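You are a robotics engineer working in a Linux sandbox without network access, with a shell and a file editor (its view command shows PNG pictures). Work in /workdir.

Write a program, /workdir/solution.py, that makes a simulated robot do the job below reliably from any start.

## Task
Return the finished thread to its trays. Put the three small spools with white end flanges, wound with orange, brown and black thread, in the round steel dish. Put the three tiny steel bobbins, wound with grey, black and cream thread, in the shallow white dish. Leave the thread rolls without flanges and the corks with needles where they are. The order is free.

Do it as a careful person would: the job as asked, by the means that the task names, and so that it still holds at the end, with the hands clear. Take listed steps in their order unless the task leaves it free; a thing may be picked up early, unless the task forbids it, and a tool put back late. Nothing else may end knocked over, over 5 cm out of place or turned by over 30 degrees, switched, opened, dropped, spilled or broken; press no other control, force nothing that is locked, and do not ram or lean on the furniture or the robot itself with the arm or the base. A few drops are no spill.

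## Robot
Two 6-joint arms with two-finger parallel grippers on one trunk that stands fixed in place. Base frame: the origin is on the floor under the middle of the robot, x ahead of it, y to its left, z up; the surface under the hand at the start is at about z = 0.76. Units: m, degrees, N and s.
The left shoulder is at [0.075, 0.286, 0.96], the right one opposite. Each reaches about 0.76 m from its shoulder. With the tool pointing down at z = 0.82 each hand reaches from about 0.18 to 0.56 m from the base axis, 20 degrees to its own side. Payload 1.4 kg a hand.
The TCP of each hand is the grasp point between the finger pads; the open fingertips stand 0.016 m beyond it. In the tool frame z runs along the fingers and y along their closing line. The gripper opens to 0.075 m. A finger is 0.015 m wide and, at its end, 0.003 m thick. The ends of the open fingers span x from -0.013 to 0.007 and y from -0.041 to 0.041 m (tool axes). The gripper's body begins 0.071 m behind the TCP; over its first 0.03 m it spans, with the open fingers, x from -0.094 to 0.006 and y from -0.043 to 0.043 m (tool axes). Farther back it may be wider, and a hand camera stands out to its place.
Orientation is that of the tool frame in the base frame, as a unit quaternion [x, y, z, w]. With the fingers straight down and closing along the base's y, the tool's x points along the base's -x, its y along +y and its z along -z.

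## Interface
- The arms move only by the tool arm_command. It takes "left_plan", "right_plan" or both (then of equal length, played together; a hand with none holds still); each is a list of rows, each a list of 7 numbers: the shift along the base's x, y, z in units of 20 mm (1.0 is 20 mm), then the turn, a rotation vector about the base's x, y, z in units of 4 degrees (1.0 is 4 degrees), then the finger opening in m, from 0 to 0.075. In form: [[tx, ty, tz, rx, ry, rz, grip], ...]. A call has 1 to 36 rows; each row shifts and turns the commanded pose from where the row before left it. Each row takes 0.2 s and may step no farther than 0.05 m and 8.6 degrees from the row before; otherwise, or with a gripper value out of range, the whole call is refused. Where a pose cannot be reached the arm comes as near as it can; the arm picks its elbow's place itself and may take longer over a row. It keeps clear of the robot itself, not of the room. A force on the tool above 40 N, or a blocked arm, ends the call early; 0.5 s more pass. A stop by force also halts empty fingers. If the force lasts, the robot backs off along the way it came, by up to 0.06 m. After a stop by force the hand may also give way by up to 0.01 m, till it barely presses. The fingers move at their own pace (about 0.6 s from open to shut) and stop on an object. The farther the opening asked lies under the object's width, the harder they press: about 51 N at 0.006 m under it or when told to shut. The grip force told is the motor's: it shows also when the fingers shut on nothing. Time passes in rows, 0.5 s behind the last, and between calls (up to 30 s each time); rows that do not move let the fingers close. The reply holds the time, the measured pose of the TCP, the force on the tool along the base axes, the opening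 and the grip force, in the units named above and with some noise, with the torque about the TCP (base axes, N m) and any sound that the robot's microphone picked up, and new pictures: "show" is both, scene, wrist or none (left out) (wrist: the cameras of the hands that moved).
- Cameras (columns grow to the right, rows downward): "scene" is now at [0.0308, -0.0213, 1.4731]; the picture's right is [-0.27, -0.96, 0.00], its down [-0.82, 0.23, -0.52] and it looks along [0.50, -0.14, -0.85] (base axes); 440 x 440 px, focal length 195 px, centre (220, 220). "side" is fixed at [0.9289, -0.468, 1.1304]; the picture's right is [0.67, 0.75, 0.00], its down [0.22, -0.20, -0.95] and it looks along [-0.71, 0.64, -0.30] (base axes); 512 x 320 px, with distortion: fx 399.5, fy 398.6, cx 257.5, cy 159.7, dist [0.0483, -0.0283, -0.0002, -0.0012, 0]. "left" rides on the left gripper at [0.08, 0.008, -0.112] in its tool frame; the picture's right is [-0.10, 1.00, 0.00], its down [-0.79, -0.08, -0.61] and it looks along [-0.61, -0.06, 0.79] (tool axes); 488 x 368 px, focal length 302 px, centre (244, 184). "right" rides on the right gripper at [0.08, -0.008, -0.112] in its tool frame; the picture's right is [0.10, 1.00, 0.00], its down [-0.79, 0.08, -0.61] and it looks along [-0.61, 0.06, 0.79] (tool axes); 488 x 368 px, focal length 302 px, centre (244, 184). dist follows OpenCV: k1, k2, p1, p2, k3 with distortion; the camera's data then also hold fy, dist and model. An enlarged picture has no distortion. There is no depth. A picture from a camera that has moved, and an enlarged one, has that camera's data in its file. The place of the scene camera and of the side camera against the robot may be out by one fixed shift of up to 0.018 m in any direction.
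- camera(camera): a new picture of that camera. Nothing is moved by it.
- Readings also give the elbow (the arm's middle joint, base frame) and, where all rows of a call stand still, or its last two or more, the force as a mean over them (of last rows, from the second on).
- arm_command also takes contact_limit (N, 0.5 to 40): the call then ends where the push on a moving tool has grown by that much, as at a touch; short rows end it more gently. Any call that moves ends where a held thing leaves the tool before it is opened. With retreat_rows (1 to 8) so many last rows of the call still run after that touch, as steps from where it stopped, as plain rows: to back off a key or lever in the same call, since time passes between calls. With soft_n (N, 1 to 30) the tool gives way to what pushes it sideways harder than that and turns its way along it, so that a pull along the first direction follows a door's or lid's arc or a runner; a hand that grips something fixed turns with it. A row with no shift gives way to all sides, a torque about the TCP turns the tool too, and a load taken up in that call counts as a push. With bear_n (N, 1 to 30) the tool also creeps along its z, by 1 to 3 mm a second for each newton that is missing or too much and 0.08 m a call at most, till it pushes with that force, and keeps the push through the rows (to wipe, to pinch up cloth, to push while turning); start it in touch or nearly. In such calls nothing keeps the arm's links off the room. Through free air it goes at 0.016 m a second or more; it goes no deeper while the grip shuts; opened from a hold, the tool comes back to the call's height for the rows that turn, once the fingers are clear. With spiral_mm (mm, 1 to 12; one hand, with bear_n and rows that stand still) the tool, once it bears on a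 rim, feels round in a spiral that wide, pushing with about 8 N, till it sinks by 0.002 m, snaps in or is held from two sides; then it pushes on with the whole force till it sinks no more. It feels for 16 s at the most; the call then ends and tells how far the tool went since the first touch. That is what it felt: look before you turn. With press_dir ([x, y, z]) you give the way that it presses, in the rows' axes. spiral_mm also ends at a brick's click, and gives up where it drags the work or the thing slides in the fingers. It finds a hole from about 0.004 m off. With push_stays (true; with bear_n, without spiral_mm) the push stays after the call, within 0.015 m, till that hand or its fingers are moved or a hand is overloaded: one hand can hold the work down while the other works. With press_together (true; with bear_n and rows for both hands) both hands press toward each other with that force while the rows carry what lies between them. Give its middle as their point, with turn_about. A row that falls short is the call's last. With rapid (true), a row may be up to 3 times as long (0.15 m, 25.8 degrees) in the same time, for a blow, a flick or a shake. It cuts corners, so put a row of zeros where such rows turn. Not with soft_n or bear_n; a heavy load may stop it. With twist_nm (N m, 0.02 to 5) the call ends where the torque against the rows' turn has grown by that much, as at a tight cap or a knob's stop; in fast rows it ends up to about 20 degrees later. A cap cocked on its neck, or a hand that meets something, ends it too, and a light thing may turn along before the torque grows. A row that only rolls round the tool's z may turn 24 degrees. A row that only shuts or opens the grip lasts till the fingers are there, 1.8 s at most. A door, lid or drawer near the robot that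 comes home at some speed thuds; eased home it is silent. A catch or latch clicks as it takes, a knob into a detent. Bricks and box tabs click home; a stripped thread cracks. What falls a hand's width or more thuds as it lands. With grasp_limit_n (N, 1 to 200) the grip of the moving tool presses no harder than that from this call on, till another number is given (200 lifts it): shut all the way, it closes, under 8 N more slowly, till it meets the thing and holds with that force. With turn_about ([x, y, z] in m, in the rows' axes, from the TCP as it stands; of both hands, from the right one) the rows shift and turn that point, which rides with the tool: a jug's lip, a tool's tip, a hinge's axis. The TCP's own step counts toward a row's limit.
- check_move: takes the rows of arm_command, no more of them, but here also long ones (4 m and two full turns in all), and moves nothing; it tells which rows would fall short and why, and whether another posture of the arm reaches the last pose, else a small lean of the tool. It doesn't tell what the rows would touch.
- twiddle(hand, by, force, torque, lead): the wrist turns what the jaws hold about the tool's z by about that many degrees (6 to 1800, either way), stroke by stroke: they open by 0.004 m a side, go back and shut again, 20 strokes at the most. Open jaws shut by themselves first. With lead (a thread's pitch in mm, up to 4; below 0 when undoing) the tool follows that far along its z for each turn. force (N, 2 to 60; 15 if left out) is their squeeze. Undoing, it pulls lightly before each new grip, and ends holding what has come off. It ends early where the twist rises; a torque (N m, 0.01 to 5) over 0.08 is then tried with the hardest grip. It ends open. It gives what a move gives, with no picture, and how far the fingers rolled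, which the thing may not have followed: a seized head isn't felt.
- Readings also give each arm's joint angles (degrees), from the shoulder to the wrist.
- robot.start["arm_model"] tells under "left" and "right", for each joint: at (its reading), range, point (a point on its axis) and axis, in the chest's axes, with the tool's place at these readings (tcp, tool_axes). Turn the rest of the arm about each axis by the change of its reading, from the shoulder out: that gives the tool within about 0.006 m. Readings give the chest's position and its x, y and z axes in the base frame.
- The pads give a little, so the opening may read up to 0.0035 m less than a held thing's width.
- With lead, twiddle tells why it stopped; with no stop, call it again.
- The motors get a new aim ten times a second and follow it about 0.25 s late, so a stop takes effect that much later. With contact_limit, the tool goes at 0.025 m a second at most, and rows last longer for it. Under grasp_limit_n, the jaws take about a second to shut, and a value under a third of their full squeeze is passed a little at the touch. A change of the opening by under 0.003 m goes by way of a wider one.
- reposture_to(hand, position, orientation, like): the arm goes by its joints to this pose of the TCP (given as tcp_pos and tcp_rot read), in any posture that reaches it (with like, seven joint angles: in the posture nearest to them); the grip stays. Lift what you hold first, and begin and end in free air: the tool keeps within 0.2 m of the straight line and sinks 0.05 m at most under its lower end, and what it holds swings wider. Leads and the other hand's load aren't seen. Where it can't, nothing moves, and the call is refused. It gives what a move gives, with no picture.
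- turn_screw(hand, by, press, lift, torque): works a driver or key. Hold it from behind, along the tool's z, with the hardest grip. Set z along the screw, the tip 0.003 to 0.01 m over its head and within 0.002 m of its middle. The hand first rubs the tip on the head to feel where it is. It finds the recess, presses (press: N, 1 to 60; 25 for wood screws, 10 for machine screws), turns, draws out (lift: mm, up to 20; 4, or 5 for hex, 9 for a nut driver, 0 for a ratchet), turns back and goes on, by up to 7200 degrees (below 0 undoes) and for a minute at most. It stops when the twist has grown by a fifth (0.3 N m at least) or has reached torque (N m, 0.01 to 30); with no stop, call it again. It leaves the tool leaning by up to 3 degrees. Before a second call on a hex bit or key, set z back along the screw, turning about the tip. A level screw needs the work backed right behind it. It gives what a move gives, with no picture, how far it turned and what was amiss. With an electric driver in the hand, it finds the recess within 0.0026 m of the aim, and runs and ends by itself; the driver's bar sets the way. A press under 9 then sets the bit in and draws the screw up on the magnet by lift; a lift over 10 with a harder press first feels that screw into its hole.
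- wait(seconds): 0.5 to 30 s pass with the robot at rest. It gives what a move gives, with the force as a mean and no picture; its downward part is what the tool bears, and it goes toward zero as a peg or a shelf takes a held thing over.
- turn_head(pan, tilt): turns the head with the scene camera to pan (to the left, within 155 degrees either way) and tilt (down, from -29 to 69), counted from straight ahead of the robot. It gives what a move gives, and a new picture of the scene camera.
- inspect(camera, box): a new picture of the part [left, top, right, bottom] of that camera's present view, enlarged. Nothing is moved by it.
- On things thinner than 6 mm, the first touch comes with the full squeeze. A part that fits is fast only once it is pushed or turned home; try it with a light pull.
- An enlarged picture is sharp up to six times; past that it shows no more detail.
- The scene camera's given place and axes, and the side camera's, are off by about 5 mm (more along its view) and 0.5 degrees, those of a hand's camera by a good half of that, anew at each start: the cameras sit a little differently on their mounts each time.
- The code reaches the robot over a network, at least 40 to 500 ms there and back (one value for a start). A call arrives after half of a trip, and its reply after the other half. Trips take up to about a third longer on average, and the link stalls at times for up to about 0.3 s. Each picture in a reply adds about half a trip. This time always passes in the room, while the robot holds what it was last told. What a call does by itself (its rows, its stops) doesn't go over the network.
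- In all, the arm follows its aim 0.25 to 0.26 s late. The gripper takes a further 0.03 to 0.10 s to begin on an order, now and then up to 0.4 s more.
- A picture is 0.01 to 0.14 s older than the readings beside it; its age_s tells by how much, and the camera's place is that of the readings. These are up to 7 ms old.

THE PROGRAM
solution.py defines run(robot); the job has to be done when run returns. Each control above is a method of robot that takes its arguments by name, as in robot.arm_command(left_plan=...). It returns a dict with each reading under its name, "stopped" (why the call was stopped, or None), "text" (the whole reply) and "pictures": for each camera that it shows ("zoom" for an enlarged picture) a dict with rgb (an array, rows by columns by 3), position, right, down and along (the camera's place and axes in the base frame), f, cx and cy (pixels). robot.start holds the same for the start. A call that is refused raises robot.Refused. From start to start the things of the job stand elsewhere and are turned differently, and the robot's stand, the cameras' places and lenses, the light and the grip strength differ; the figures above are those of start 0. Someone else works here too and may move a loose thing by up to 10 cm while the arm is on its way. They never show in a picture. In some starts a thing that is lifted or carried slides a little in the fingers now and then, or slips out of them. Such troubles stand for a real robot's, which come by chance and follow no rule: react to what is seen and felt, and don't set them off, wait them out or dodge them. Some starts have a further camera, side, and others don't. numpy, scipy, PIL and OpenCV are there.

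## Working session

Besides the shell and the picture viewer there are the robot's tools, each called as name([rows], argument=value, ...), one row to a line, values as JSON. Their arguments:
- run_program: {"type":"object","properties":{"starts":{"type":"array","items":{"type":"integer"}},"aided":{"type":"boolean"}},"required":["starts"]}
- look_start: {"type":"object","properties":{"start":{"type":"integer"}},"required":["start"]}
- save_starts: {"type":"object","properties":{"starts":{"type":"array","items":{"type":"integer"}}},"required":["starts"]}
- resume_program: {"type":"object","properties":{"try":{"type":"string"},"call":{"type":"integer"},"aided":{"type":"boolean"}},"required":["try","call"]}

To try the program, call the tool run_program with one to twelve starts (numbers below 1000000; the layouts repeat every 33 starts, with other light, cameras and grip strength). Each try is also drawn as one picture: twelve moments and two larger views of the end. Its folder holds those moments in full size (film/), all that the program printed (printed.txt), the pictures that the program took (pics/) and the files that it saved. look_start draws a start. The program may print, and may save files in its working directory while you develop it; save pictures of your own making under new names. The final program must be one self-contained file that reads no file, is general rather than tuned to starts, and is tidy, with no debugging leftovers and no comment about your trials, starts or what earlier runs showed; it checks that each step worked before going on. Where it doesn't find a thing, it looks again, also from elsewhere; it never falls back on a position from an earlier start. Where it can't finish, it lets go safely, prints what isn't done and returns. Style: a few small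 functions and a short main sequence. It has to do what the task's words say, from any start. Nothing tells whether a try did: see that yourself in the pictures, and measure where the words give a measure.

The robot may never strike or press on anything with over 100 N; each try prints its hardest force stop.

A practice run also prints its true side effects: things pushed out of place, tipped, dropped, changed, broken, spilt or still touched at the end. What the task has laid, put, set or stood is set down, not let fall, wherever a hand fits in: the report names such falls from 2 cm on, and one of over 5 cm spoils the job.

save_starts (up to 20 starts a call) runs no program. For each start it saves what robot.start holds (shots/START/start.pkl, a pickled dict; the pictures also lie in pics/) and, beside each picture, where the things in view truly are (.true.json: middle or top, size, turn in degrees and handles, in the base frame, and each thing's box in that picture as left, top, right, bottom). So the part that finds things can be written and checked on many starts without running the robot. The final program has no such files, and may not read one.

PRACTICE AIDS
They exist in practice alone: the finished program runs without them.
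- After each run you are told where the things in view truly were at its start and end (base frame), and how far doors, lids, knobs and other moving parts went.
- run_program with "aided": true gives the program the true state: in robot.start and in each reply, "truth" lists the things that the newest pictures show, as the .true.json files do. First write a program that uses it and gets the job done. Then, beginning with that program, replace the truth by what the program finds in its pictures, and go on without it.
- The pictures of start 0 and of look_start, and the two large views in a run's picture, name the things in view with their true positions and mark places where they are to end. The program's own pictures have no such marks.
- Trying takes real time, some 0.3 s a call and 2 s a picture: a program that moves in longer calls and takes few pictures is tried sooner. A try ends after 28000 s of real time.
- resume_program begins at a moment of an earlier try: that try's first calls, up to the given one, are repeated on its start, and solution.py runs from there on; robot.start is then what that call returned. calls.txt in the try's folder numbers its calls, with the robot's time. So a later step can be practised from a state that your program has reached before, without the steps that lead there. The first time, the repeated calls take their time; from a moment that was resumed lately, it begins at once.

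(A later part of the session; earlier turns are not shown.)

View /workdir/v/a.png

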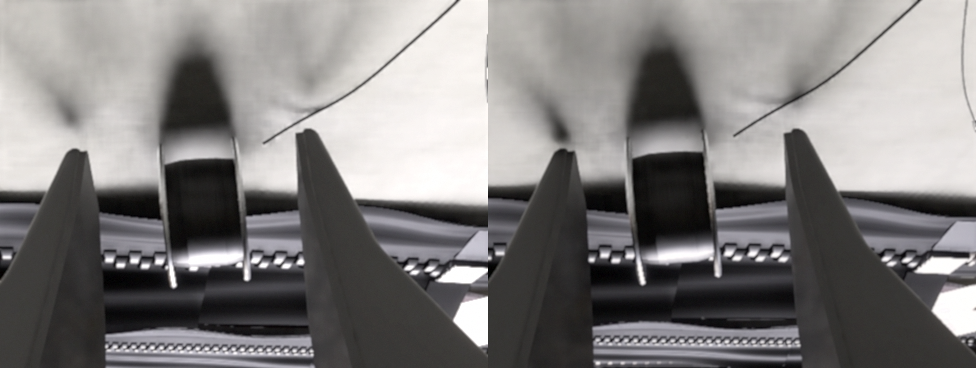

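```bash
cd /workdir && ls && wc -l core.py harness.py faults.py && sed -n 1,330p core.py
```

```text
core.py
core_v0.py
core_v10.py
core_v11.py
core_v12.py
core_v13.py
core_v14.py
core_v15.py
dev.py
e18.py
e19.py
e20.py
e21.py
e22.py
e23.py
e24.py
ed.py
exp_grip.py
exp_head.py
exp_seq.py
faults.py
harness.py
kp.py
mont.py
pics
replay.py
rl.py
runs
shots
solution.py
start0
t1.py
t10.py
t11.py
t12.py
t13.py
t14.py
t15.py
t16.py
t17.py
t18.py
t19.py
t2.py
t20.py
t21.py
t22.py
t23.py
t24.py
t25.py
t26.py
t27.py
t28.py
t29.py
t3.py
t30.py
t31.py
t32.py
t33.py
t34.py
t35.py
t36.py
t37.py
t38.py
t39.py
t4.py
t40.py
t41.py
t42.py
t43.py
t44.py
t45.py
t46.py
t47.py
t48.py
t49.py
t5.py
t50.py
t51.py
t52.py
t53.py
t54.py
t55.py
t56.py
t57.py
t58.py
t59.py
t6.py
t60.py
t61.py
t62.py
t63.py
t64.py
t65.py
t66.py
t67.py
t68.py
t7.py
t70.py
t71.py
t8.py
t9.py
tr.sh
v
vis.py
 1041 core.py
   56 harness.py
   36 faults.py
 1133 total
"""Put the flanged spools in the steel dish and the bobbins in the white dish.

Each round the head looks at the table from two sides, which gives a height map and the things on it.
One reel is then carried over; the hand finds its true place by matching its camera against that map.
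"""
from contextlib import suppress
from dataclasses import dataclass, replace
from functools import cached_property

import cv2
import numpy as np
from scipy import ndimage
from scipy.optimize import least_squares
from scipy.spatial.transform import Rotation

TABLE = 0.76
UP = np.array([0.0, 0.0, 1.0])
CLOSING = np.array([0.0, 1.0, 0.0])
DOWN = np.diag([-1.0, 1.0, -1.0])
COUNT = 3
ROUNDS = 22
TRIES = 5
DETOUR = 10
LIKELY, CERTAIN = 6.7, 9.5
FAMILIAR = 0.27
OUTLOOKS = ((40, 58), (-40, 58), (55, 66), (-55, 66))
PIXEL = 0.0008
VOXEL = 0.002
MAP_CORNER = np.array([0.75, 0.38])
MAP_SHAPE = (740, 950)
WRIST = np.array([-0.044, 0, -0.1664])
WIGGLE = np.array([(-0.0017, 0.0022, -0.0065), (0, 1, 0.3)])
FULL, NEAR, FAR = (0, 360), (-90, 90), (70, 290)

# A finger in tool axes, y counted from its pad: its edge as the hand's camera sees it,
# and its cross sections as (z, x of its back, thickness).
FINGER_EDGE = np.array([(6, 15.5, -31.4), (6, 7.6, -12.9), (6, 2.3, 15.1),
                        (4.9, 0.4, 16), (-7.5, 0.4, 16), (-36.1, 0.4, -24.3)]) / 1000
FINGER_SECTIONS = np.array([(-62, -94, 22), (-47, -94, 22), (-32, -48, 16), (-13, -28, 8), (16, -7.5, 3)]) / 1000


class Trouble(Exception):
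    """A step did not work."""


# ---------------------------------------------------------------- geometry

def frame(rotation=np.eye(3), position=(0, 0, 0)):
    pose = np.eye(4)
    pose[:3, :3], pose[:3, 3] = rotation, position
    return pose


def twist(values):
    """The frame for a rotation vector followed by a shift."""
    return frame(Rotation.from_rotvec(values[:3]).as_matrix(), values[3:])


def norm(vector):
    return np.linalg.norm(vector, axis=-1)


def dot(a, b):
    return np.sum(a * b, axis=-1)


def unit(vector):
    return vector / (norm(vector)[..., None] + 1e-12)


def segments(line):
    """The points of a line as pairs of segment ends."""
    return np.repeat(line, 2, axis=0)[1:-1]


def best_of(score, spread, tries=300, rounds=8):
    """The values, within about spread of zero, that score best. score takes many rows of values at once."""
    rng = np.random.default_rng(0)
    elite = np.zeros((1, len(spread)))
    for step in np.geomspace(1, 0.04, rounds):
        values = np.r_[elite, rng.choice(elite, tries) + step * rng.normal(0, spread, (tries, len(spread)))]
        scores = score(values)
        elite = values[np.argsort(-scores)[:tries // 25]]
    return elite[0], scores.max()


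def attitude(pose):
    """The tool's axes for a pose (x, y, z, yaw, lean, pitch); with all angles zero the fingers point down."""
    return Rotation.from_euler("ZXY", pose[..., 3:]).as_matrix() @ DOWN


def carried(pose, points):
    """Where points given in tool axes are at a pose."""
    return pose[..., None, :3] + points @ np.swapaxes(attitude(pose), -1, -2)


def raised(pose, height):
    return pose + np.multiply.outer(height, np.eye(6)[2])


def backed(pose, distance):
    """The pose drawn upward along the finger pads."""
    upward = -attitude(pose * [1, 1, 1, 1, 1, 0])[..., 2]
    return pose + distance * upward @ np.eye(3, 6)


# ---------------------------------------------------------------- the things

@dataclass(frozen=True)
class Kind:
    """A round thing. rings are its edges as (radius, place along the axis, arc in sight), and a hand's picture is shrunk
    by its scales to find them. A reel has the radius of its thread, a dish the (radius, height) of its floor.
    faint is the least score of a match in the head's pictures, likeness the least in a hand's."""
    name: str
    radius: float
    length: float
    rings: tuple = ()
    scales: tuple = (1, 2, 4)
    thread: float = 0.0
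    floor: tuple = ()
    faint: float = 0.25
    likeness: float = 0.26

    @cached_property
    def strokes(self):
        lines = []
        for radius, place, arc in self.rings:
            turn = np.radians(np.linspace(*arc, 3 + int(np.ptp(arc) * radius ** 0.5 * 0.9)))
            lines.append(np.c_[radius * np.cos(turn), radius * np.sin(turn), np.full(len(turn), place)])
        for y in (-self.thread, self.thread) if self.thread else ():
            lines.append(np.linspace([0, y, -0.4 * self.length], [0, y, 0.3 * self.length], 2 + int(self.length / 0.004)))
        return np.concatenate([segments(line) for line in lines])


SPOOL = Kind("spool", 0.017, 0.0495, scales=(2, 3), thread=0.0158, faint=7.2, rings=(
    (0.0163, 0.0247, FULL), (0.0035, 0.0247, FULL), (0.0166, 0.0195, NEAR), (0.015, -0.020, NEAR), (0.0167, -0.0241, NEAR)))
BOBBIN = Kind("bobbin", 0.0104, 0.011, scales=(1,), thread=0.009, faint=5.3, rings=(
    (0.0103, 0.0053, FULL), (0.0027, 0.0053, FULL), (0.0104, -0.005, NEAR)))
STEEL_DISH = Kind("steel dish", 0.075, 0.042, floor=(0.062, 0.014), rings=((0.0752, 0.020, FULL),))
WHITE_DISH = Kind("white dish", 0.055, 0.024, floor=(0.030, 0.0085), likeness=0.36, rings=(
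    (0.0545, 0.0115, FULL), (0.0305, -0.005, FAR)))
BARE_TABLE = Kind("table", 0.04, 0, floor=(0.04, 0))
HOME = {SPOOL: STEEL_DISH, BOBBIN: WHITE_DISH}


@dataclass(eq=False)
class Thing:
    kind: Kind
    centre: np.ndarray
    axis: np.ndarray
    score: float = 0.0

    def outline(self, eye):
        """Segments along the edges that show from eye."""
        sight = eye - self.centre
        axis = self.axis * np.copysign(1, dot(self.axis, sight))[..., None]
        aside = unit(np.cross(axis, sight))
        return self.centre[..., None, :] + self.kind.strokes @ np.stack([np.cross(aside, axis), aside, axis], axis=-2)

    def extent(self, direction):
        """How far the thing reaches from its centre in a direction."""
        along = np.abs(dot(self.axis, direction)).clip(0, 1)
        return along * self.kind.length / 2 + np.sqrt(1 - along ** 2) * self.kind.radius

    def covers(self, points, margin):
        along = (points - self.centre) @ self.axis
        across = norm(points - self.centre - along[..., None] * self.axis)
        return (np.abs(along) < self.kind.length / 2 + margin) & (across < self.kind.radius + margin)

    def surface(self, step):
        """Points all over a reel, or over the inside of a dish."""
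        radius, half = self.kind.radius, self.kind.length / 2
        profile = [(0, -half), (radius, -half), (radius, half), (0, half)]
        if self.kind.floor:
            floor = np.array(self.kind.floor) - [0, half]
            profile = [floor, (radius - 0.002, half), (radius, half)]
        rings = []
        for r, z in subdivided(np.array(profile), step):
            turn = np.linspace(0, 2 * np.pi, int(2 * np.pi * r / step) + 1, endpoint=False)
            rings.append(np.c_[np.full(len(turn), z), r * np.cos(turn), r * np.sin(turn)])
        return self.centre + np.concatenate(rings) @ [self.axis, *np.linalg.svd([self.axis])[2][1:]]


def subdivided(line, step):
    parts = [np.linspace(a, b, int(norm(b - a) / step) + 1, endpoint=False) for a, b in zip(line, line[1:])]
    return np.concatenate(parts + [line[-1:]])


# ---------------------------------------------------------------- pictures

def blur(image, sigma):
    return cv2.GaussianBlur(image, (0, 0), sigma)


def sample(image, pixels):
    grid = np.float32(pixels - 0.5).reshape(-1, pixels.shape[-2], 2)
    return cv2.remap(image, grid, None, cv2.INTER_CUBIC).reshape(pixels.shape[:-1] + image.shape[2:])


def texture(rgb):
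    """Fine detail at even contrast, whatever the exposure."""
    grey = np.log(rgb.mean(axis=2, dtype=np.float32) + 20)
    detail = blur(grey, 0.8) - blur(grey, 3)
    return detail / np.sqrt(blur(detail ** 2, 3) + 0.015 ** 2)


def hatching(rgb):
    """How strongly thin lines show round each pixel."""
    grey = cv2.cvtColor(rgb, cv2.COLOR_RGB2GRAY)
    return np.sqrt(blur(np.log((grey + 20.0) / (cv2.medianBlur(grey, 9) + 20.0)) ** 2, 3))


@dataclass
class View:
    rgb: np.ndarray
    pose: np.ndarray
    f: float
    centre: np.ndarray
    clear: np.ndarray = None

    @staticmethod
    def of(picture):
        axes = np.column_stack([picture["right"], picture["down"], picture["along"]])
        return View(picture["rgb"], frame(axes, picture["position"]), picture["f"], np.array([picture["cx"], picture["cy"]]))

    @property
    def eye(self):
        return self.pose[:3, 3]

    @cached_property
    def edges(self):
        """Sharp edges by their doubled angle, so that it does not matter which side is the lighter."""
        image = blur(np.log(np.float32(self.rgb) + 40), 0.6)
        gx, gy = cv2.Scharr(image, -1, 1, 0) / 32, cv2.Scharr(image, -1, 0, 1) / 32
        power = (gx ** 2 + gy ** 2).mean(axis=2)
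        field = np.dstack([(gy ** 2 - gx ** 2).mean(axis=2), (-2 * gx * gy).mean(axis=2)])
        field /= (power + blur(power, 2) + 0.015 ** 2)[..., None] / 2
        return field - blur(field, 5)

    def moved(self, change):
        return replace(self, pose=change @ self.pose)

    def shrunk(self, factor):
        rgb, clear = (cv2.resize(image, None, fx=1 / factor, fy=1 / factor, interpolation=cv2.INTER_AREA)
                      for image in (self.rgb, self.clear))
        return View(rgb, self.pose, self.f / factor, self.centre / factor, clear)

    def project(self, points):
        local = (points - self.eye) @ self.pose[:3, :3]
        return local[..., :2] / np.maximum(local[..., 2:], 0.005) * self.f + self.centre

    def at_height(self, pixels, z):
        rays = (pixels - self.centre) / self.f @ self.pose[:3, :2].T + self.pose[:3, 2]
        return self.eye + rays * ((z - self.eye[2]) / rays[..., 2])[..., None]

    def uncovered(self, bodies, margin):
        """Which pixels are more than margin away from the silhouettes of these sets of points."""
        mask = np.ones(self.rgb.shape[:2], np.float32)
        for points in bodies:
            cv2.fillConvexPoly(mask, cv2.convexHull(np.int32(self.project(points))), 0)
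        return cv2.erode(mask, np.ones((2 * margin + 1,) * 2))

    def drawn(self, strokes):
        """Where segments lie in the picture, and their doubled directions weighted by length."""
        ends = self.project(strokes)
        first, last = ends[..., 0::2, :], ends[..., 1::2, :]
        dx, dy = np.moveaxis(last - first, -1, 0)
        length = np.sqrt(dx * dx + dy * dy) + 1e-9
        weight = 1 / (length * length.sum(axis=-1, keepdims=True))
        return (first + last) / 2, np.stack([(dx * dx - dy * dy) * weight, 2 * dx * dy * weight], axis=-1)

    def evidence(self, strokes):
        """The edges under the segments, and the segments' directions weighted by how much of them is in clear sight."""
        pixels, directions = self.drawn(strokes)
        if self.clear is not None:
            directions *= sample(self.clear, pixels)[..., None]
            directions /= np.sqrt(norm(directions).sum(axis=-1) + 0.001)[..., None, None]
        return sample(self.edges, pixels), directions

    def agreement(self, strokes):
        return np.multiply(*self.evidence(strokes)).sum(axis=(-1, -2))

    def support(self, thing):
        """How well a thing's outline agrees in the direction where it agrees least."""
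        edges, directions = self.evidence(thing.outline(self.eye))
        weights = np.c_[directions, -directions].clip(0)
        return np.min(dot(edges, unit(directions)) @ weights / (weights.sum(axis=0) + 0.001))


def top_view(tiles):
    """Join pictures taken from one place into one that looks straight down on the table."""
    eye = tiles[0].eye
    top = View(None, frame([[0, -1, 0], [-1, 0, 0], [0, 0, -1]], eye),
               (eye[2] - TABLE) / PIXEL, (MAP_CORNER - eye[:2])[::-1] / PIXEL)
    corners = np.float32([[200, 200], [700, 200], [700, 600], [200, 600]])
    total = np.zeros(MAP_SHAPE + (4,), np.float32)
    for tile in tiles:
        seen = np.float32(tile.project(top.at_height(corners, TABLE)))
        warp = cv2.getPerspectiveTransform(seen - 0.5, corners - 0.5)
        fade = np.sqrt(np.outer(*map(np.hanning, tile.rgb.shape[:2])))[..., None]
        total += cv2.warpPerspective(np.float32(np.dstack([tile.rgb * fade, fade])), warp, MAP_SHAPE[::-1], flags=cv2.INTER_CUBIC)
    top.rgb = np.uint8(np.clip(total[..., :3] / np.maximum(total[..., 3:], 0.001), 0, 255))
    return top


def height_map(tops):
    """Height over the table for each pixel of the first view, and how well the views agree there."""
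    first, second = (texture(top.rgb) for top in tops)
    levels = np.arange(-0.016, 0.090, 0.002)
    baseline = (tops[0].eye - tops[1].eye)[1::-1] / PIXEL
    heights, best, total = np.zeros((3,) + MAP_SHAPE, np.float32)
    for level in levels:
        shift = baseline * level / (tops[0].eye[2] - TABLE - level)
        other = cv2.warpAffine(second, np.c_[np.eye(2), shift], MAP_SHAPE[::-1], flags=cv2.INTER_LANCZOS4)
        match = blur(first * other, 2.5) / (blur(first ** 2 + other ** 2, 2.5) / 2 + 0.1)
        match = (2 * match + blur(match, 8)) / 3
        heights[match > best] = level
        best, total = np.maximum(best, match), total + match
    heights, trust = cv2.medianBlur(heights, 5), np.minimum(best, best - total / len(levels) + 0.2)
    if np.mean(trust > 0.5) < 0.1:
        raise Trouble("the head's two views do not match")
    return heights - float(np.percentile(heights[trust > 0.5], range(3, 13)).mean()), trust


# ---------------------------------------------------------------- finding things

def resting(kind, xy):
    """The ways in which a thing can rest on the table at xy."""
    turns = np.radians(np.arange(0, 180, 7.5)) if kind.thread else []
    lying = [Thing(kind, np.r_[xy, TABLE + kind.radius], np.array([np.cos(t), np.sin(t), 0])) for t in turns]
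```

```bash
cd /workdir && sed -n 330,700p core.py
```

```text
    lying = [Thing(kind, np.r_[xy, TABLE + kind.radius], np.array([np.cos(t), np.sin(t), 0])) for t in turns]
    return lying + [Thing(kind, np.r_[xy, TABLE + kind.length / 2], UP)]


def stencil(thing, view, pad):
    pixels, directions = view.drawn(thing.outline(view.eye))
    cols, rows = np.rint(pixels - view.project(thing.centre) + pad).astype(int).T
    image = np.zeros((2 * pad + 1, 2 * pad + 1, 2), np.float32)
    np.add.at(image, (rows, cols), directions)
    image = blur(image, 1)
    return image / np.linalg.norm(image)


def candidates(kind, top, count, allowed=np.ones(MAP_SHAPE), block=190):
    """The places in a top view that look most like the outline of this kind."""
    pad = int((kind.radius + kind.length / 2) / PIXEL) + 12
    edges = np.pad(top.edges, ((pad, pad), (pad, pad), (0, 0)))
    found = []
    for row in range(0, MAP_SHAPE[0], block):
        for col in range(0, MAP_SHAPE[1], block):
            window = edges[row:row + block + 2 * pad, col:col + block + 2 * pad]
            poses = resting(kind, top.at_height(np.array([col, row]) + block / 2, TABLE)[:2])
            scores = np.array([cv2.matchTemplate(window, stencil(pose, top, pad), cv2.TM_CCORR) for pose in poses])
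            best = scores.max(axis=0) * allowed[row:row + block, col:col + block]
            for r, c in np.argwhere((best == ndimage.maximum_filter(best, 11)) & (best > 0)):
                pose = poses[scores[:, r, c].argmax()]
                centre = top.at_height(np.array([col + c, row + r]) + 0.5, pose.centre[2])
                found.append(replace(pose, centre=centre, score=best[r, c]))
    return sorted(found, key=lambda thing: -thing.score)[:count]


def fitted(thing, views, shift, depth, turn, tries, pivot=None):
    """The thing shifted and turned, by about these amounts, till its outline lies best on the edges in the views."""
    axes = np.array([[1, 0, 0], [0, 1, 0], unit(views[0].eye - thing.centre)]) * [[shift], [shift], [depth]]
    lever = np.zeros(3) if pivot is None else thing.centre - pivot

    def varied(x):
        spin = turn * x[..., 3:]
        return replace(thing, centre=thing.centre + x[..., :3] @ axes + np.cross(spin, lever), axis=unit(thing.axis + np.cross(spin, thing.axis)))

    def score(x):
        return np.mean([view.agreement(varied(x).outline(view.eye)) for view in views], axis=0) - 0.01 * norm(x) ** 2

    best, value = best_of(score, np.ones(6), tries, 8 + tries // 400)
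    return replace(varied(best), score=value)


def find_dish(kind, tops, depth=0.0002):
    dish = max((fitted(guess, tops, 0.002, depth, 0, 500) for guess in candidates(kind, tops[0], 4)), key=lambda thing: thing.score)
    if dish.score < kind.faint:
        raise Trouble(f"the {kind.name} is not in sight")
    return dish


def align_pair(tops, pans):
    """Corrections for both head poses, from the error of the mount that makes matching rays meet."""
    sift = cv2.SIFT_create(3000)
    images = [np.uint8(np.clip(128 + 50 * texture(top.rgb), 0, 255)) for top in tops]
    (keys_a, looks_a), (keys_b, looks_b) = (sift.detectAndCompute(image, None) for image in images)
    good = [m for m, other in cv2.BFMatcher().knnMatch(looks_a, looks_b, 2) if m.distance < 0.7 * other.distance]
    if len(good) < 20:
        raise Trouble("the head's two views do not match")
    pixels = np.array([(keys_a[m.queryIdx].pt, keys_b[m.trainIdx].pt) for m in good]) + 0.5
    pixels = pixels[norm(pixels[:, 0] - pixels[:, 1]) < 80]
    heads = [twist([0, 0, np.radians(pan), *top.eye]) for top, pan in zip(tops, pans)]

    def corrections(mount):
        return [head @ twist([*mount[:2], 0, *mount[2:], 0]) @ np.linalg.inv(head) for head in heads]

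    def misses(mount):
        a, b = (tops[i].moved(change).at_height(pixels[:, i], TABLE) for i, change in enumerate(corrections(mount)))
        gap = (a - b) / PIXEL
        return np.r_[gap[:, 0], np.median(gap[:, 1]), mount / 0.05]

    mount = np.zeros(4)
    for loss in ("soft_l1", "cauchy"):
        mount = least_squares(misses, mount, loss=loss, f_scale=0.5, x_scale=0.01).x
    return corrections(mount)


def level_pair(tops):
    """Corrections that give the white dish its known size and stand it on the table."""
    centres = [find_dish(WHITE_DISH, [top], depth=0.02).centre for top in tops]
    z = np.mean(centres, axis=0)[2]
    sideways = [top.at_height(top.project(centre), z)[1] for top, centre in zip(tops, centres)]
    return [frame(position=[0, np.mean(sideways) - y, TABLE + WHITE_DISH.length / 2 - z]) for y in sideways]


class Head:
    def __init__(self, robot):
        self.robot, self.corrections, self.earliest = robot, {}, {}

    def tiles(self, pan, tilt):
        """Enlarged pictures that cover the table in front of the robot."""
        whole = View.of(self.robot.turn_head(pan=pan, tilt=tilt)["pictures"]["scene"])
        size, side = len(whole.rgb), int(whole.f * 0.48)
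        spots = whole.project(np.mgrid[0.2:0.73:20j, -0.33:0.35:25j, TABLE:TABLE:1j].reshape(3, -1).T).clip(0, size)
        cells, counts = np.unique((spots - spots.min(axis=0)) // (0.88 * side), axis=0, return_counts=True)
        corners = (spots.min(axis=0) + (0.88 * cells[counts > 3] - 0.06) * side).clip(0, size - side).astype(int).tolist()
        replies = [self.robot.inspect(camera="scene", box=[x, y, x + side, y + side]) for x, y in corners]
        return [View.of(reply["pictures"]["zoom"]) for reply in replies]

    def survey(self, pan, tilt, delivered):
        sides = self.tiles(pan, tilt), self.tiles(-pan, tilt)

        def tops(changes):
            return [top_view([tile.moved(change) for tile in tiles]) for tiles, change in zip(sides, changes)]

        if (pan, tilt) not in self.corrections:
            aligned = align_pair(tops([frame(), frame()]), (pan, -pan))
            self.corrections[pan, tilt] = np.matmul(level_pair(tops(aligned)), aligned)
        views = tops(self.corrections[pan, tilt])
        return Scene(views, self.earliest.setdefault((pan, tilt), views[0]), delivered)


class Scene:
    """What the head sees: the table's relief, the dish for each kind of reel, and the reels."""

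    def __init__(self, tops, earliest, delivered):
        self.tops, self.delivered = tops, delivered
        heights, self.trust = height_map(tops)
        self.heights = heights.clip(0) * (self.trust > 0.45)
        pixels = np.dstack(np.indices(MAP_SHAPE)[::-1]) + 0.5
        self.points, self.flat = (np.float32(tops[0].at_height(pixels, TABLE + height)) for height in (self.heights, 0.015))
        self.changed = blur((texture(tops[0].rgb) - texture(earliest.rgb)) ** 2, 6) > 0.7
        self.dishes = {kind: find_dish(dish, tops) for kind, dish in HOME.items()}
        self.trust *= tops[0].uncovered([self.dishes[SPOOL].surface(0.01)], 0)  # steel mirrors what is round it
        self.matches, self.reels = {}, []
        bumps = cv2.morphologyEx(self.heights, cv2.MORPH_TOPHAT, np.ones((45, 45)))
        self.find_reels(SPOOL, blur(self.heights, 6) > 0.014)
        self.find_reels(BOBBIN, (blur(bumps, 3) > 0.005) & (blur(self.heights, 3) < 0.028))

    def find_reels(self, kind, right_height):
        """Add the matches for this kind. Less proof is asked in its dish and where the picture has changed."""
        top = self.tops[0]
        in_dish = top.uncovered([self.dishes[kind].surface(0.01)], 0) == 0
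        odds = np.where(self.changed | in_dish, 1.5, right_height) * top.uncovered([reel.surface(0.005) for reel in self.reels], 4)
        guesses = [self.grounded(guess) for guess in candidates(kind, top, 24, odds)]
        fits = [fitted(guess, self.tops, 0.0015, 0.002, 0.1, 200) for guess in guesses]
        self.debug = getattr(self, "debug", []) + list(zip(guesses, fits))
        for guess, reel in zip(guesses, fits):
            end_in_sight = min(abs(reel.axis @ unit(top.eye - reel.centre)), 0.5)
            reel.score = guess.score * (0.5 + np.mean([view.support(reel) for view in self.tops])) * (0.8 + 0.4 * end_in_sight)
        found = self.matches[kind] = []
        for reel in sorted(fits, key=lambda reel: -reel.score):
            if not any(other.covers(reel.centre, 0.004) for other in found):
                found.append(self.grounded(reel))
        brought = list(filter(self.at_home, found))[:min(self.delivered[kind], COUNT - 1)]
        self.reels += [reel for reel in found if reel.score > LIKELY or reel in brought]

    def grounded(self, reel):
        """The reel shifted along the line of sight till it rests on the table or in the dish that it is seen in."""
        top, floor = self.tops[0], TABLE
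        if abs(reel.axis[2]) < 0.25 or abs(reel.axis[2]) > 0.95:
            reel = replace(reel, axis=unit(reel.axis * [1, 1, 0]) if abs(reel.axis[2]) < 0.25 else UP)
        floor += sum(dish.kind.floor[1] for dish in self.dishes.values() if dish.covers(reel.centre, 0))
        return replace(reel, centre=top.at_height(top.project(reel.centre), floor + reel.extent(UP)))

    def at_home(self, reel):
        dish = self.dishes[reel.kind]
        return norm((reel.centre - dish.centre)[:2]) < dish.kind.radius - 0.01

    def count(self, kind):
        return sum(reel.score > LIKELY and self.at_home(reel) for reel in self.matches[kind])

    def strays(self, kind):
        return [reel for reel in self.matches[kind] if reel.score > kind.faint and not self.at_home(reel)]

    def shortfall(self):
        """What is not done yet, in words."""
        outside = {kind: sum(reel.score > CERTAIN for reel in self.strays(kind)) for kind in HOME}
        return "; ".join(f"{self.count(kind)} of {COUNT} {kind.name}s seen in the {dish.name}, {outside[kind]} outside it"
                         for kind, dish in HOME.items() if self.count(kind) < COUNT or outside[kind])

    def room(self, without=None):
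        """The free room between the known things, the bunches of needles and the rest of the relief, rid of its specks."""
        top = self.tops[0]
        things = filter(None, (*self.dishes.values(), *self.reels, without))
        surfaces = {thing: thing.surface(VOXEL / 2) for thing in things}
        unknown = top.uncovered(surfaces.values(), 3)
        bodies = ndimage.grey_opening(ndimage.percentile_filter((self.heights * unknown)[::2, ::2], 33, 7), 6)
        needles = self.needles(unknown)[::2, ::2] & (ndimage.maximum_filter(bodies, 25) < 0.033)
        heights = np.maximum(ndimage.maximum_filter(bodies, 5) * (bodies > 0.004), 0.029 * needles)
        clutter = top.at_height(2 * np.argwhere(heights)[:, ::-1] + 0.5, TABLE + heights[heights > 0])
        surfaces.pop(without, None)
        return Room(np.concatenate([clutter, *surfaces.values()]))

    def needles(self, where):
        """Patches of thin lines that fit no single height, followed out to their ends."""
        lines = hatching(self.tops[0].rgb) * where
        tangled = blur(np.float32(lines * (0.8 - self.trust) > 0.04), 7) > 0.7
        on_table = (self.trust > 0.55) & (self.heights < 0.008)
        return ndimage.binary_dilation(tangled, iterations=35, mask=(lines > 0.1) & ~on_table)

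    @cached_property
    def landmarks(self):
        grey = np.log(self.tops[0].rgb.mean(axis=2, dtype=np.float32) + 40)
        corners = cv2.goodFeaturesToTrack(blur(grey, 1), 1500, 0.002, 9, mask=np.uint8(self.trust > 0.55), blockSize=9)
        return corners[:, 0].astype(int)

    def overlay(self, view, ground, shrink):
        """A hand's view laid over the map: its pixel for each place, where it has clear sight, and the detail in both."""
        pixels = np.float32(view.project(ground[::shrink, ::shrink]))
        usable = sample(view.clear, pixels) > 0.9
        seen = texture(sample(blur(view.rgb, 0.4 * shrink), pixels)) * usable
        return pixels, usable, seen, texture(blur(self.tops[0].rgb, 0.4 * shrink)[::shrink, ::shrink])

    def likeness(self, view):
        """How well a hand's view agrees with the map; near ground counts the most."""
        _, usable, seen, known = self.overlay(view, self.points, 2)
        weights = usable * (self.trust[::2, ::2] > 0.45) / norm(self.points[::2, ::2] - view.eye).clip(0.12) ** 1.5
        return dot(unit((weights * seen).ravel()), unit((weights * known).ravel()))

    def sightings(self, view, ground, shrink, half, reach):
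        """Rows of a landmark's point and the pixel where the view shows it, sought within reach of where it should be."""
        pixels, usable, seen, known = self.overlay(view, ground, shrink)
        found = []
        for col, row in self.landmarks // shrink:
            if usable[row, col]:
                patch, window = (cv2.getRectSubPix(image, (2 * size + 1,) * 2, (float(col), float(row)))
                                 for image, size in ((known, half), (seen, half + reach)))
                _, best, _, at = cv2.minMaxLoc(cv2.matchTemplate(window, patch, cv2.TM_CCORR))
                if best > 0.35 * np.sum(patch ** 2):
                    spot = np.add([at], (col, row)) - reach + 0.5
                    found.append([*self.points[row * shrink, col * shrink], *sample(pixels, spot)[0]])
        return np.float64(found).reshape(-1, 5)

    def located(self, view):
        """A hand's view at the place that agrees best with the map, out of several that its landmarks suggest."""
        def refined(guess, reach):
            for *search, tolerance in ((2, 10, reach, 6), (1, 11, 12, 3), (1, 9, 4, 2)):
                guess = resected(view, self.sightings(guess, self.points, *search), tolerance)
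            return guess

        rough = self.sightings(view, self.flat, 2, 10, 35)
        near = rough[norm(rough[:, :3] - view.eye) < 0.3]
        guesses = [view, refined(view, 8), *(refined(resected(view, rows, 8), 20) for rows in (rough, near))]
        best = max(guesses, key=self.likeness)
        return max(best, refined(best, 8), key=self.likeness)


def resected(view, sightings, tolerance):
    """The view placed so that as many of the sighted points as possible fall on their pixels; unmoved if too few do."""
    if len(sightings) < 12:
        return view
    points, pixels = sightings[:, :3], sightings[:, 3:]
    ok, _, _, kept = cv2.solvePnPRansac((points - view.eye) @ view.pose[:3, :3], (pixels - view.centre) / view.f,
                                        np.eye(3), None, iterationsCount=3000, confidence=0.9999,
                                        reprojectionError=tolerance / view.f, flags=cv2.SOLVEPNP_AP3P)
    if not ok or len(kept) < 10:
        return view

    def placed(x):
        return replace(view, pose=view.pose @ twist(x))

    def misses(x, kept):
        doubt = np.tile(x / np.repeat([0.1, 0.02], 3), tolerance + 2)
        return np.r_[(placed(x).project(points[kept]) - pixels[kept]).ravel(), doubt]

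    x = least_squares(misses, np.zeros(6), args=(kept.ravel(),), x_scale=0.01).x
    return placed(least_squares(misses, x, args=(slice(None),), loss="cauchy", f_scale=tolerance / 3, x_scale=0.01).x)


# ---------------------------------------------------------------- planning

def gripper_parts(opening, step=0.005):
    """Points over the two fingers, the body and the camera, in tool axes."""
    z = np.arange(0.016, -0.062, -step)
    back, thickness = (np.interp(z, FINGER_SECTIONS[:, 0], FINGER_SECTIONS[:, i]) for i in (1, 2))
    finger = np.concatenate([subdivided(np.array([(0.006, 0, h), (0.006, t, h), (b, t, h), (b, 0, h)]), step + t / 2)
                             for h, b, t in zip(z, back, thickness)]) + [0, opening / 2, 0]
    body = np.mgrid[-0.1:0.012:9j, -0.048:0.048:7j, -0.11:-0.066:2j].reshape(3, -1).T
    camera = np.mgrid[0.072:0.108:3j, -0.022:0.022:3j, -0.14:-0.107:2j].reshape(3, -1).T
    return finger, finger * [1, -1, 1], body, camera


SHUT = np.concatenate(gripper_parts(0))
SPREAD = np.concatenate(gripper_parts(1)) - SHUT


def gripper(opening):
    return SHUT + np.multiply.outer(opening, SPREAD)


class Room:
    """How far each place over the table is from the nearest obstacle; below zero inside one."""

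    def __init__(self, points):
        self.shape = np.r_[np.array(MAP_SHAPE) * PIXEL / VOXEL, 60].astype(int)
        self.relief = np.zeros(self.shape[:2], np.float32)
        np.maximum.at(self.relief, self.cells(points)[:2], points[:, 2] - TABLE)
        layers = []
        for z in (np.arange(self.shape[2]) + 0.5) * VOXEL:
            beside = (cv2.distanceTransform(np.uint8(self.relief < z), cv2.DIST_L2, 5) - 0.5) * VOXEL
            layer = np.float32(np.where(self.relief < z, beside, z - self.relief))
            layers.append(np.minimum(layer, layers[-1] + 1.5 * VOXEL) if layers else layer)
        self.distances = np.dstack(layers)

    def cells(self, points):
        index = (points - [*MAP_CORNER, TABLE]) / [-VOXEL, -VOXEL, VOXEL]
        return tuple(np.moveaxis(index.astype(int).clip(0, self.shape - 1), -1, 0))

    def clearance(self, points):
        return self.distances[self.cells(points)].min(axis=-1)

    def bare_spot(self):
        """A free part of the table that both hands reach."""
        spots = np.mgrid[0.3:0.5:21j, -0.08:0.08:17j, TABLE:TABLE:1j].reshape(3, -1).T
        merit = self.clearance(spots[:, None]).clip(0, 0.055) - 0.05 * norm(spots - spots.mean(axis=0))
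        return Thing(BARE_TABLE, spots[merit.argmax()], UP)

    def leeway(self, pose, opening):
        """The gripper's clearance at a pose and on the last of its way there."""
        return np.min([self.clearance(carried(backed(pose, d), gripper(opening))) for d in (0, 0.025)], axis=0)


def beyond(value, limit, scale):
    return (np.maximum(value - limit, 0) / scale) ** 2


def tight(clearance):
    return beyond(0.009, clearance, 0.004)


@dataclass
class Plan:
    thing: Thing
    pose: np.ndarray
    opening: float
    cost: float


def plan_grasp(hand, room, reel, yaw):
    """The best way to take the reel with the hand turned to about this yaw."""
    height = reel.extent(UP)
    bite = np.clip(height - 0.006, 0.003, 0.011)
    lowest = reel.centre[2] - 0.3 * height - 0.7 * bite
    sizes = np.array([2 * reel.kind.radius, reel.kind.length])

    def plan(x):
        pose = np.r_[reel.centre, yaw, 0, 0] + x[..., :3] @ np.eye(3, 6, 3)
        tool = attitude(pose)
        pose[..., :3] -= tool @ [-0.002, 0, 0.016 - bite]
        width = 2 * reel.extent(tool[..., 1])
        opening = np.minimum(width + 0.014 + np.abs(x[..., 3]), 0.075)
        play = (opening - width) / 2
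        lift = (lowest - carried(pose, gripper(opening))[..., 2].min(axis=-1)).clip(0)
        pose = raised(pose, lift)
        facing = np.abs(tool[..., 1] @ reel.axis)
        askew = np.minimum(facing ** 2, 1 - facing ** 2) / 0.2 ** 2
        leeway = np.minimum(room.leeway(pose, opening), room.clearance(carried(pose, gripper(width))))
        cost = (tight(leeway) + (0.021 - leeway).clip(0) / 0.003 + 1.5 * tight(play) + play / 0.025
                + askew + (lift / (0.4 * height)) ** 2 + 3.4 * (width / sizes.min() - 1) ** 2
                + norm(x[..., 1:3] / [0.3, 0.6]) ** 2 + hand.strain(raised(backed(pose, 0.03), 0.04)))
        return Plan(reel, pose, opening, cost)

    return plan(best_of(lambda x: -plan(x).cost, [0.4, 0.25, 0.35, 0.004])[0])


def plan_release(hand, scene, room, load, site):
    """The best way to set the load, given in tool axes, down on the floor of a site."""
    radius, floor = site.kind.floor[0], site.centre[2] - site.kind.length / 2 + site.kind.floor[1]
    opening = min(2 * load.extent(CLOSING) + 0.008, 0.075)
    hull = load.surface(0.4 * load.kind.radius)
    others = [(reel.centre - site.centre)[:2] for reel in scene.reels if site.covers(reel.centre, 0)]

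    def plan(x):
        pose = np.r_[site.centre, 0, 0, 0] + x * [1, 1, 0, 1, 1, 1]
        tool = attitude(pose)
        pose[..., :3] -= tool @ load.centre
        lowest = [carried(pose, points)[..., 2].min(axis=-1) - floor for points in (hull, gripper(opening))]
```

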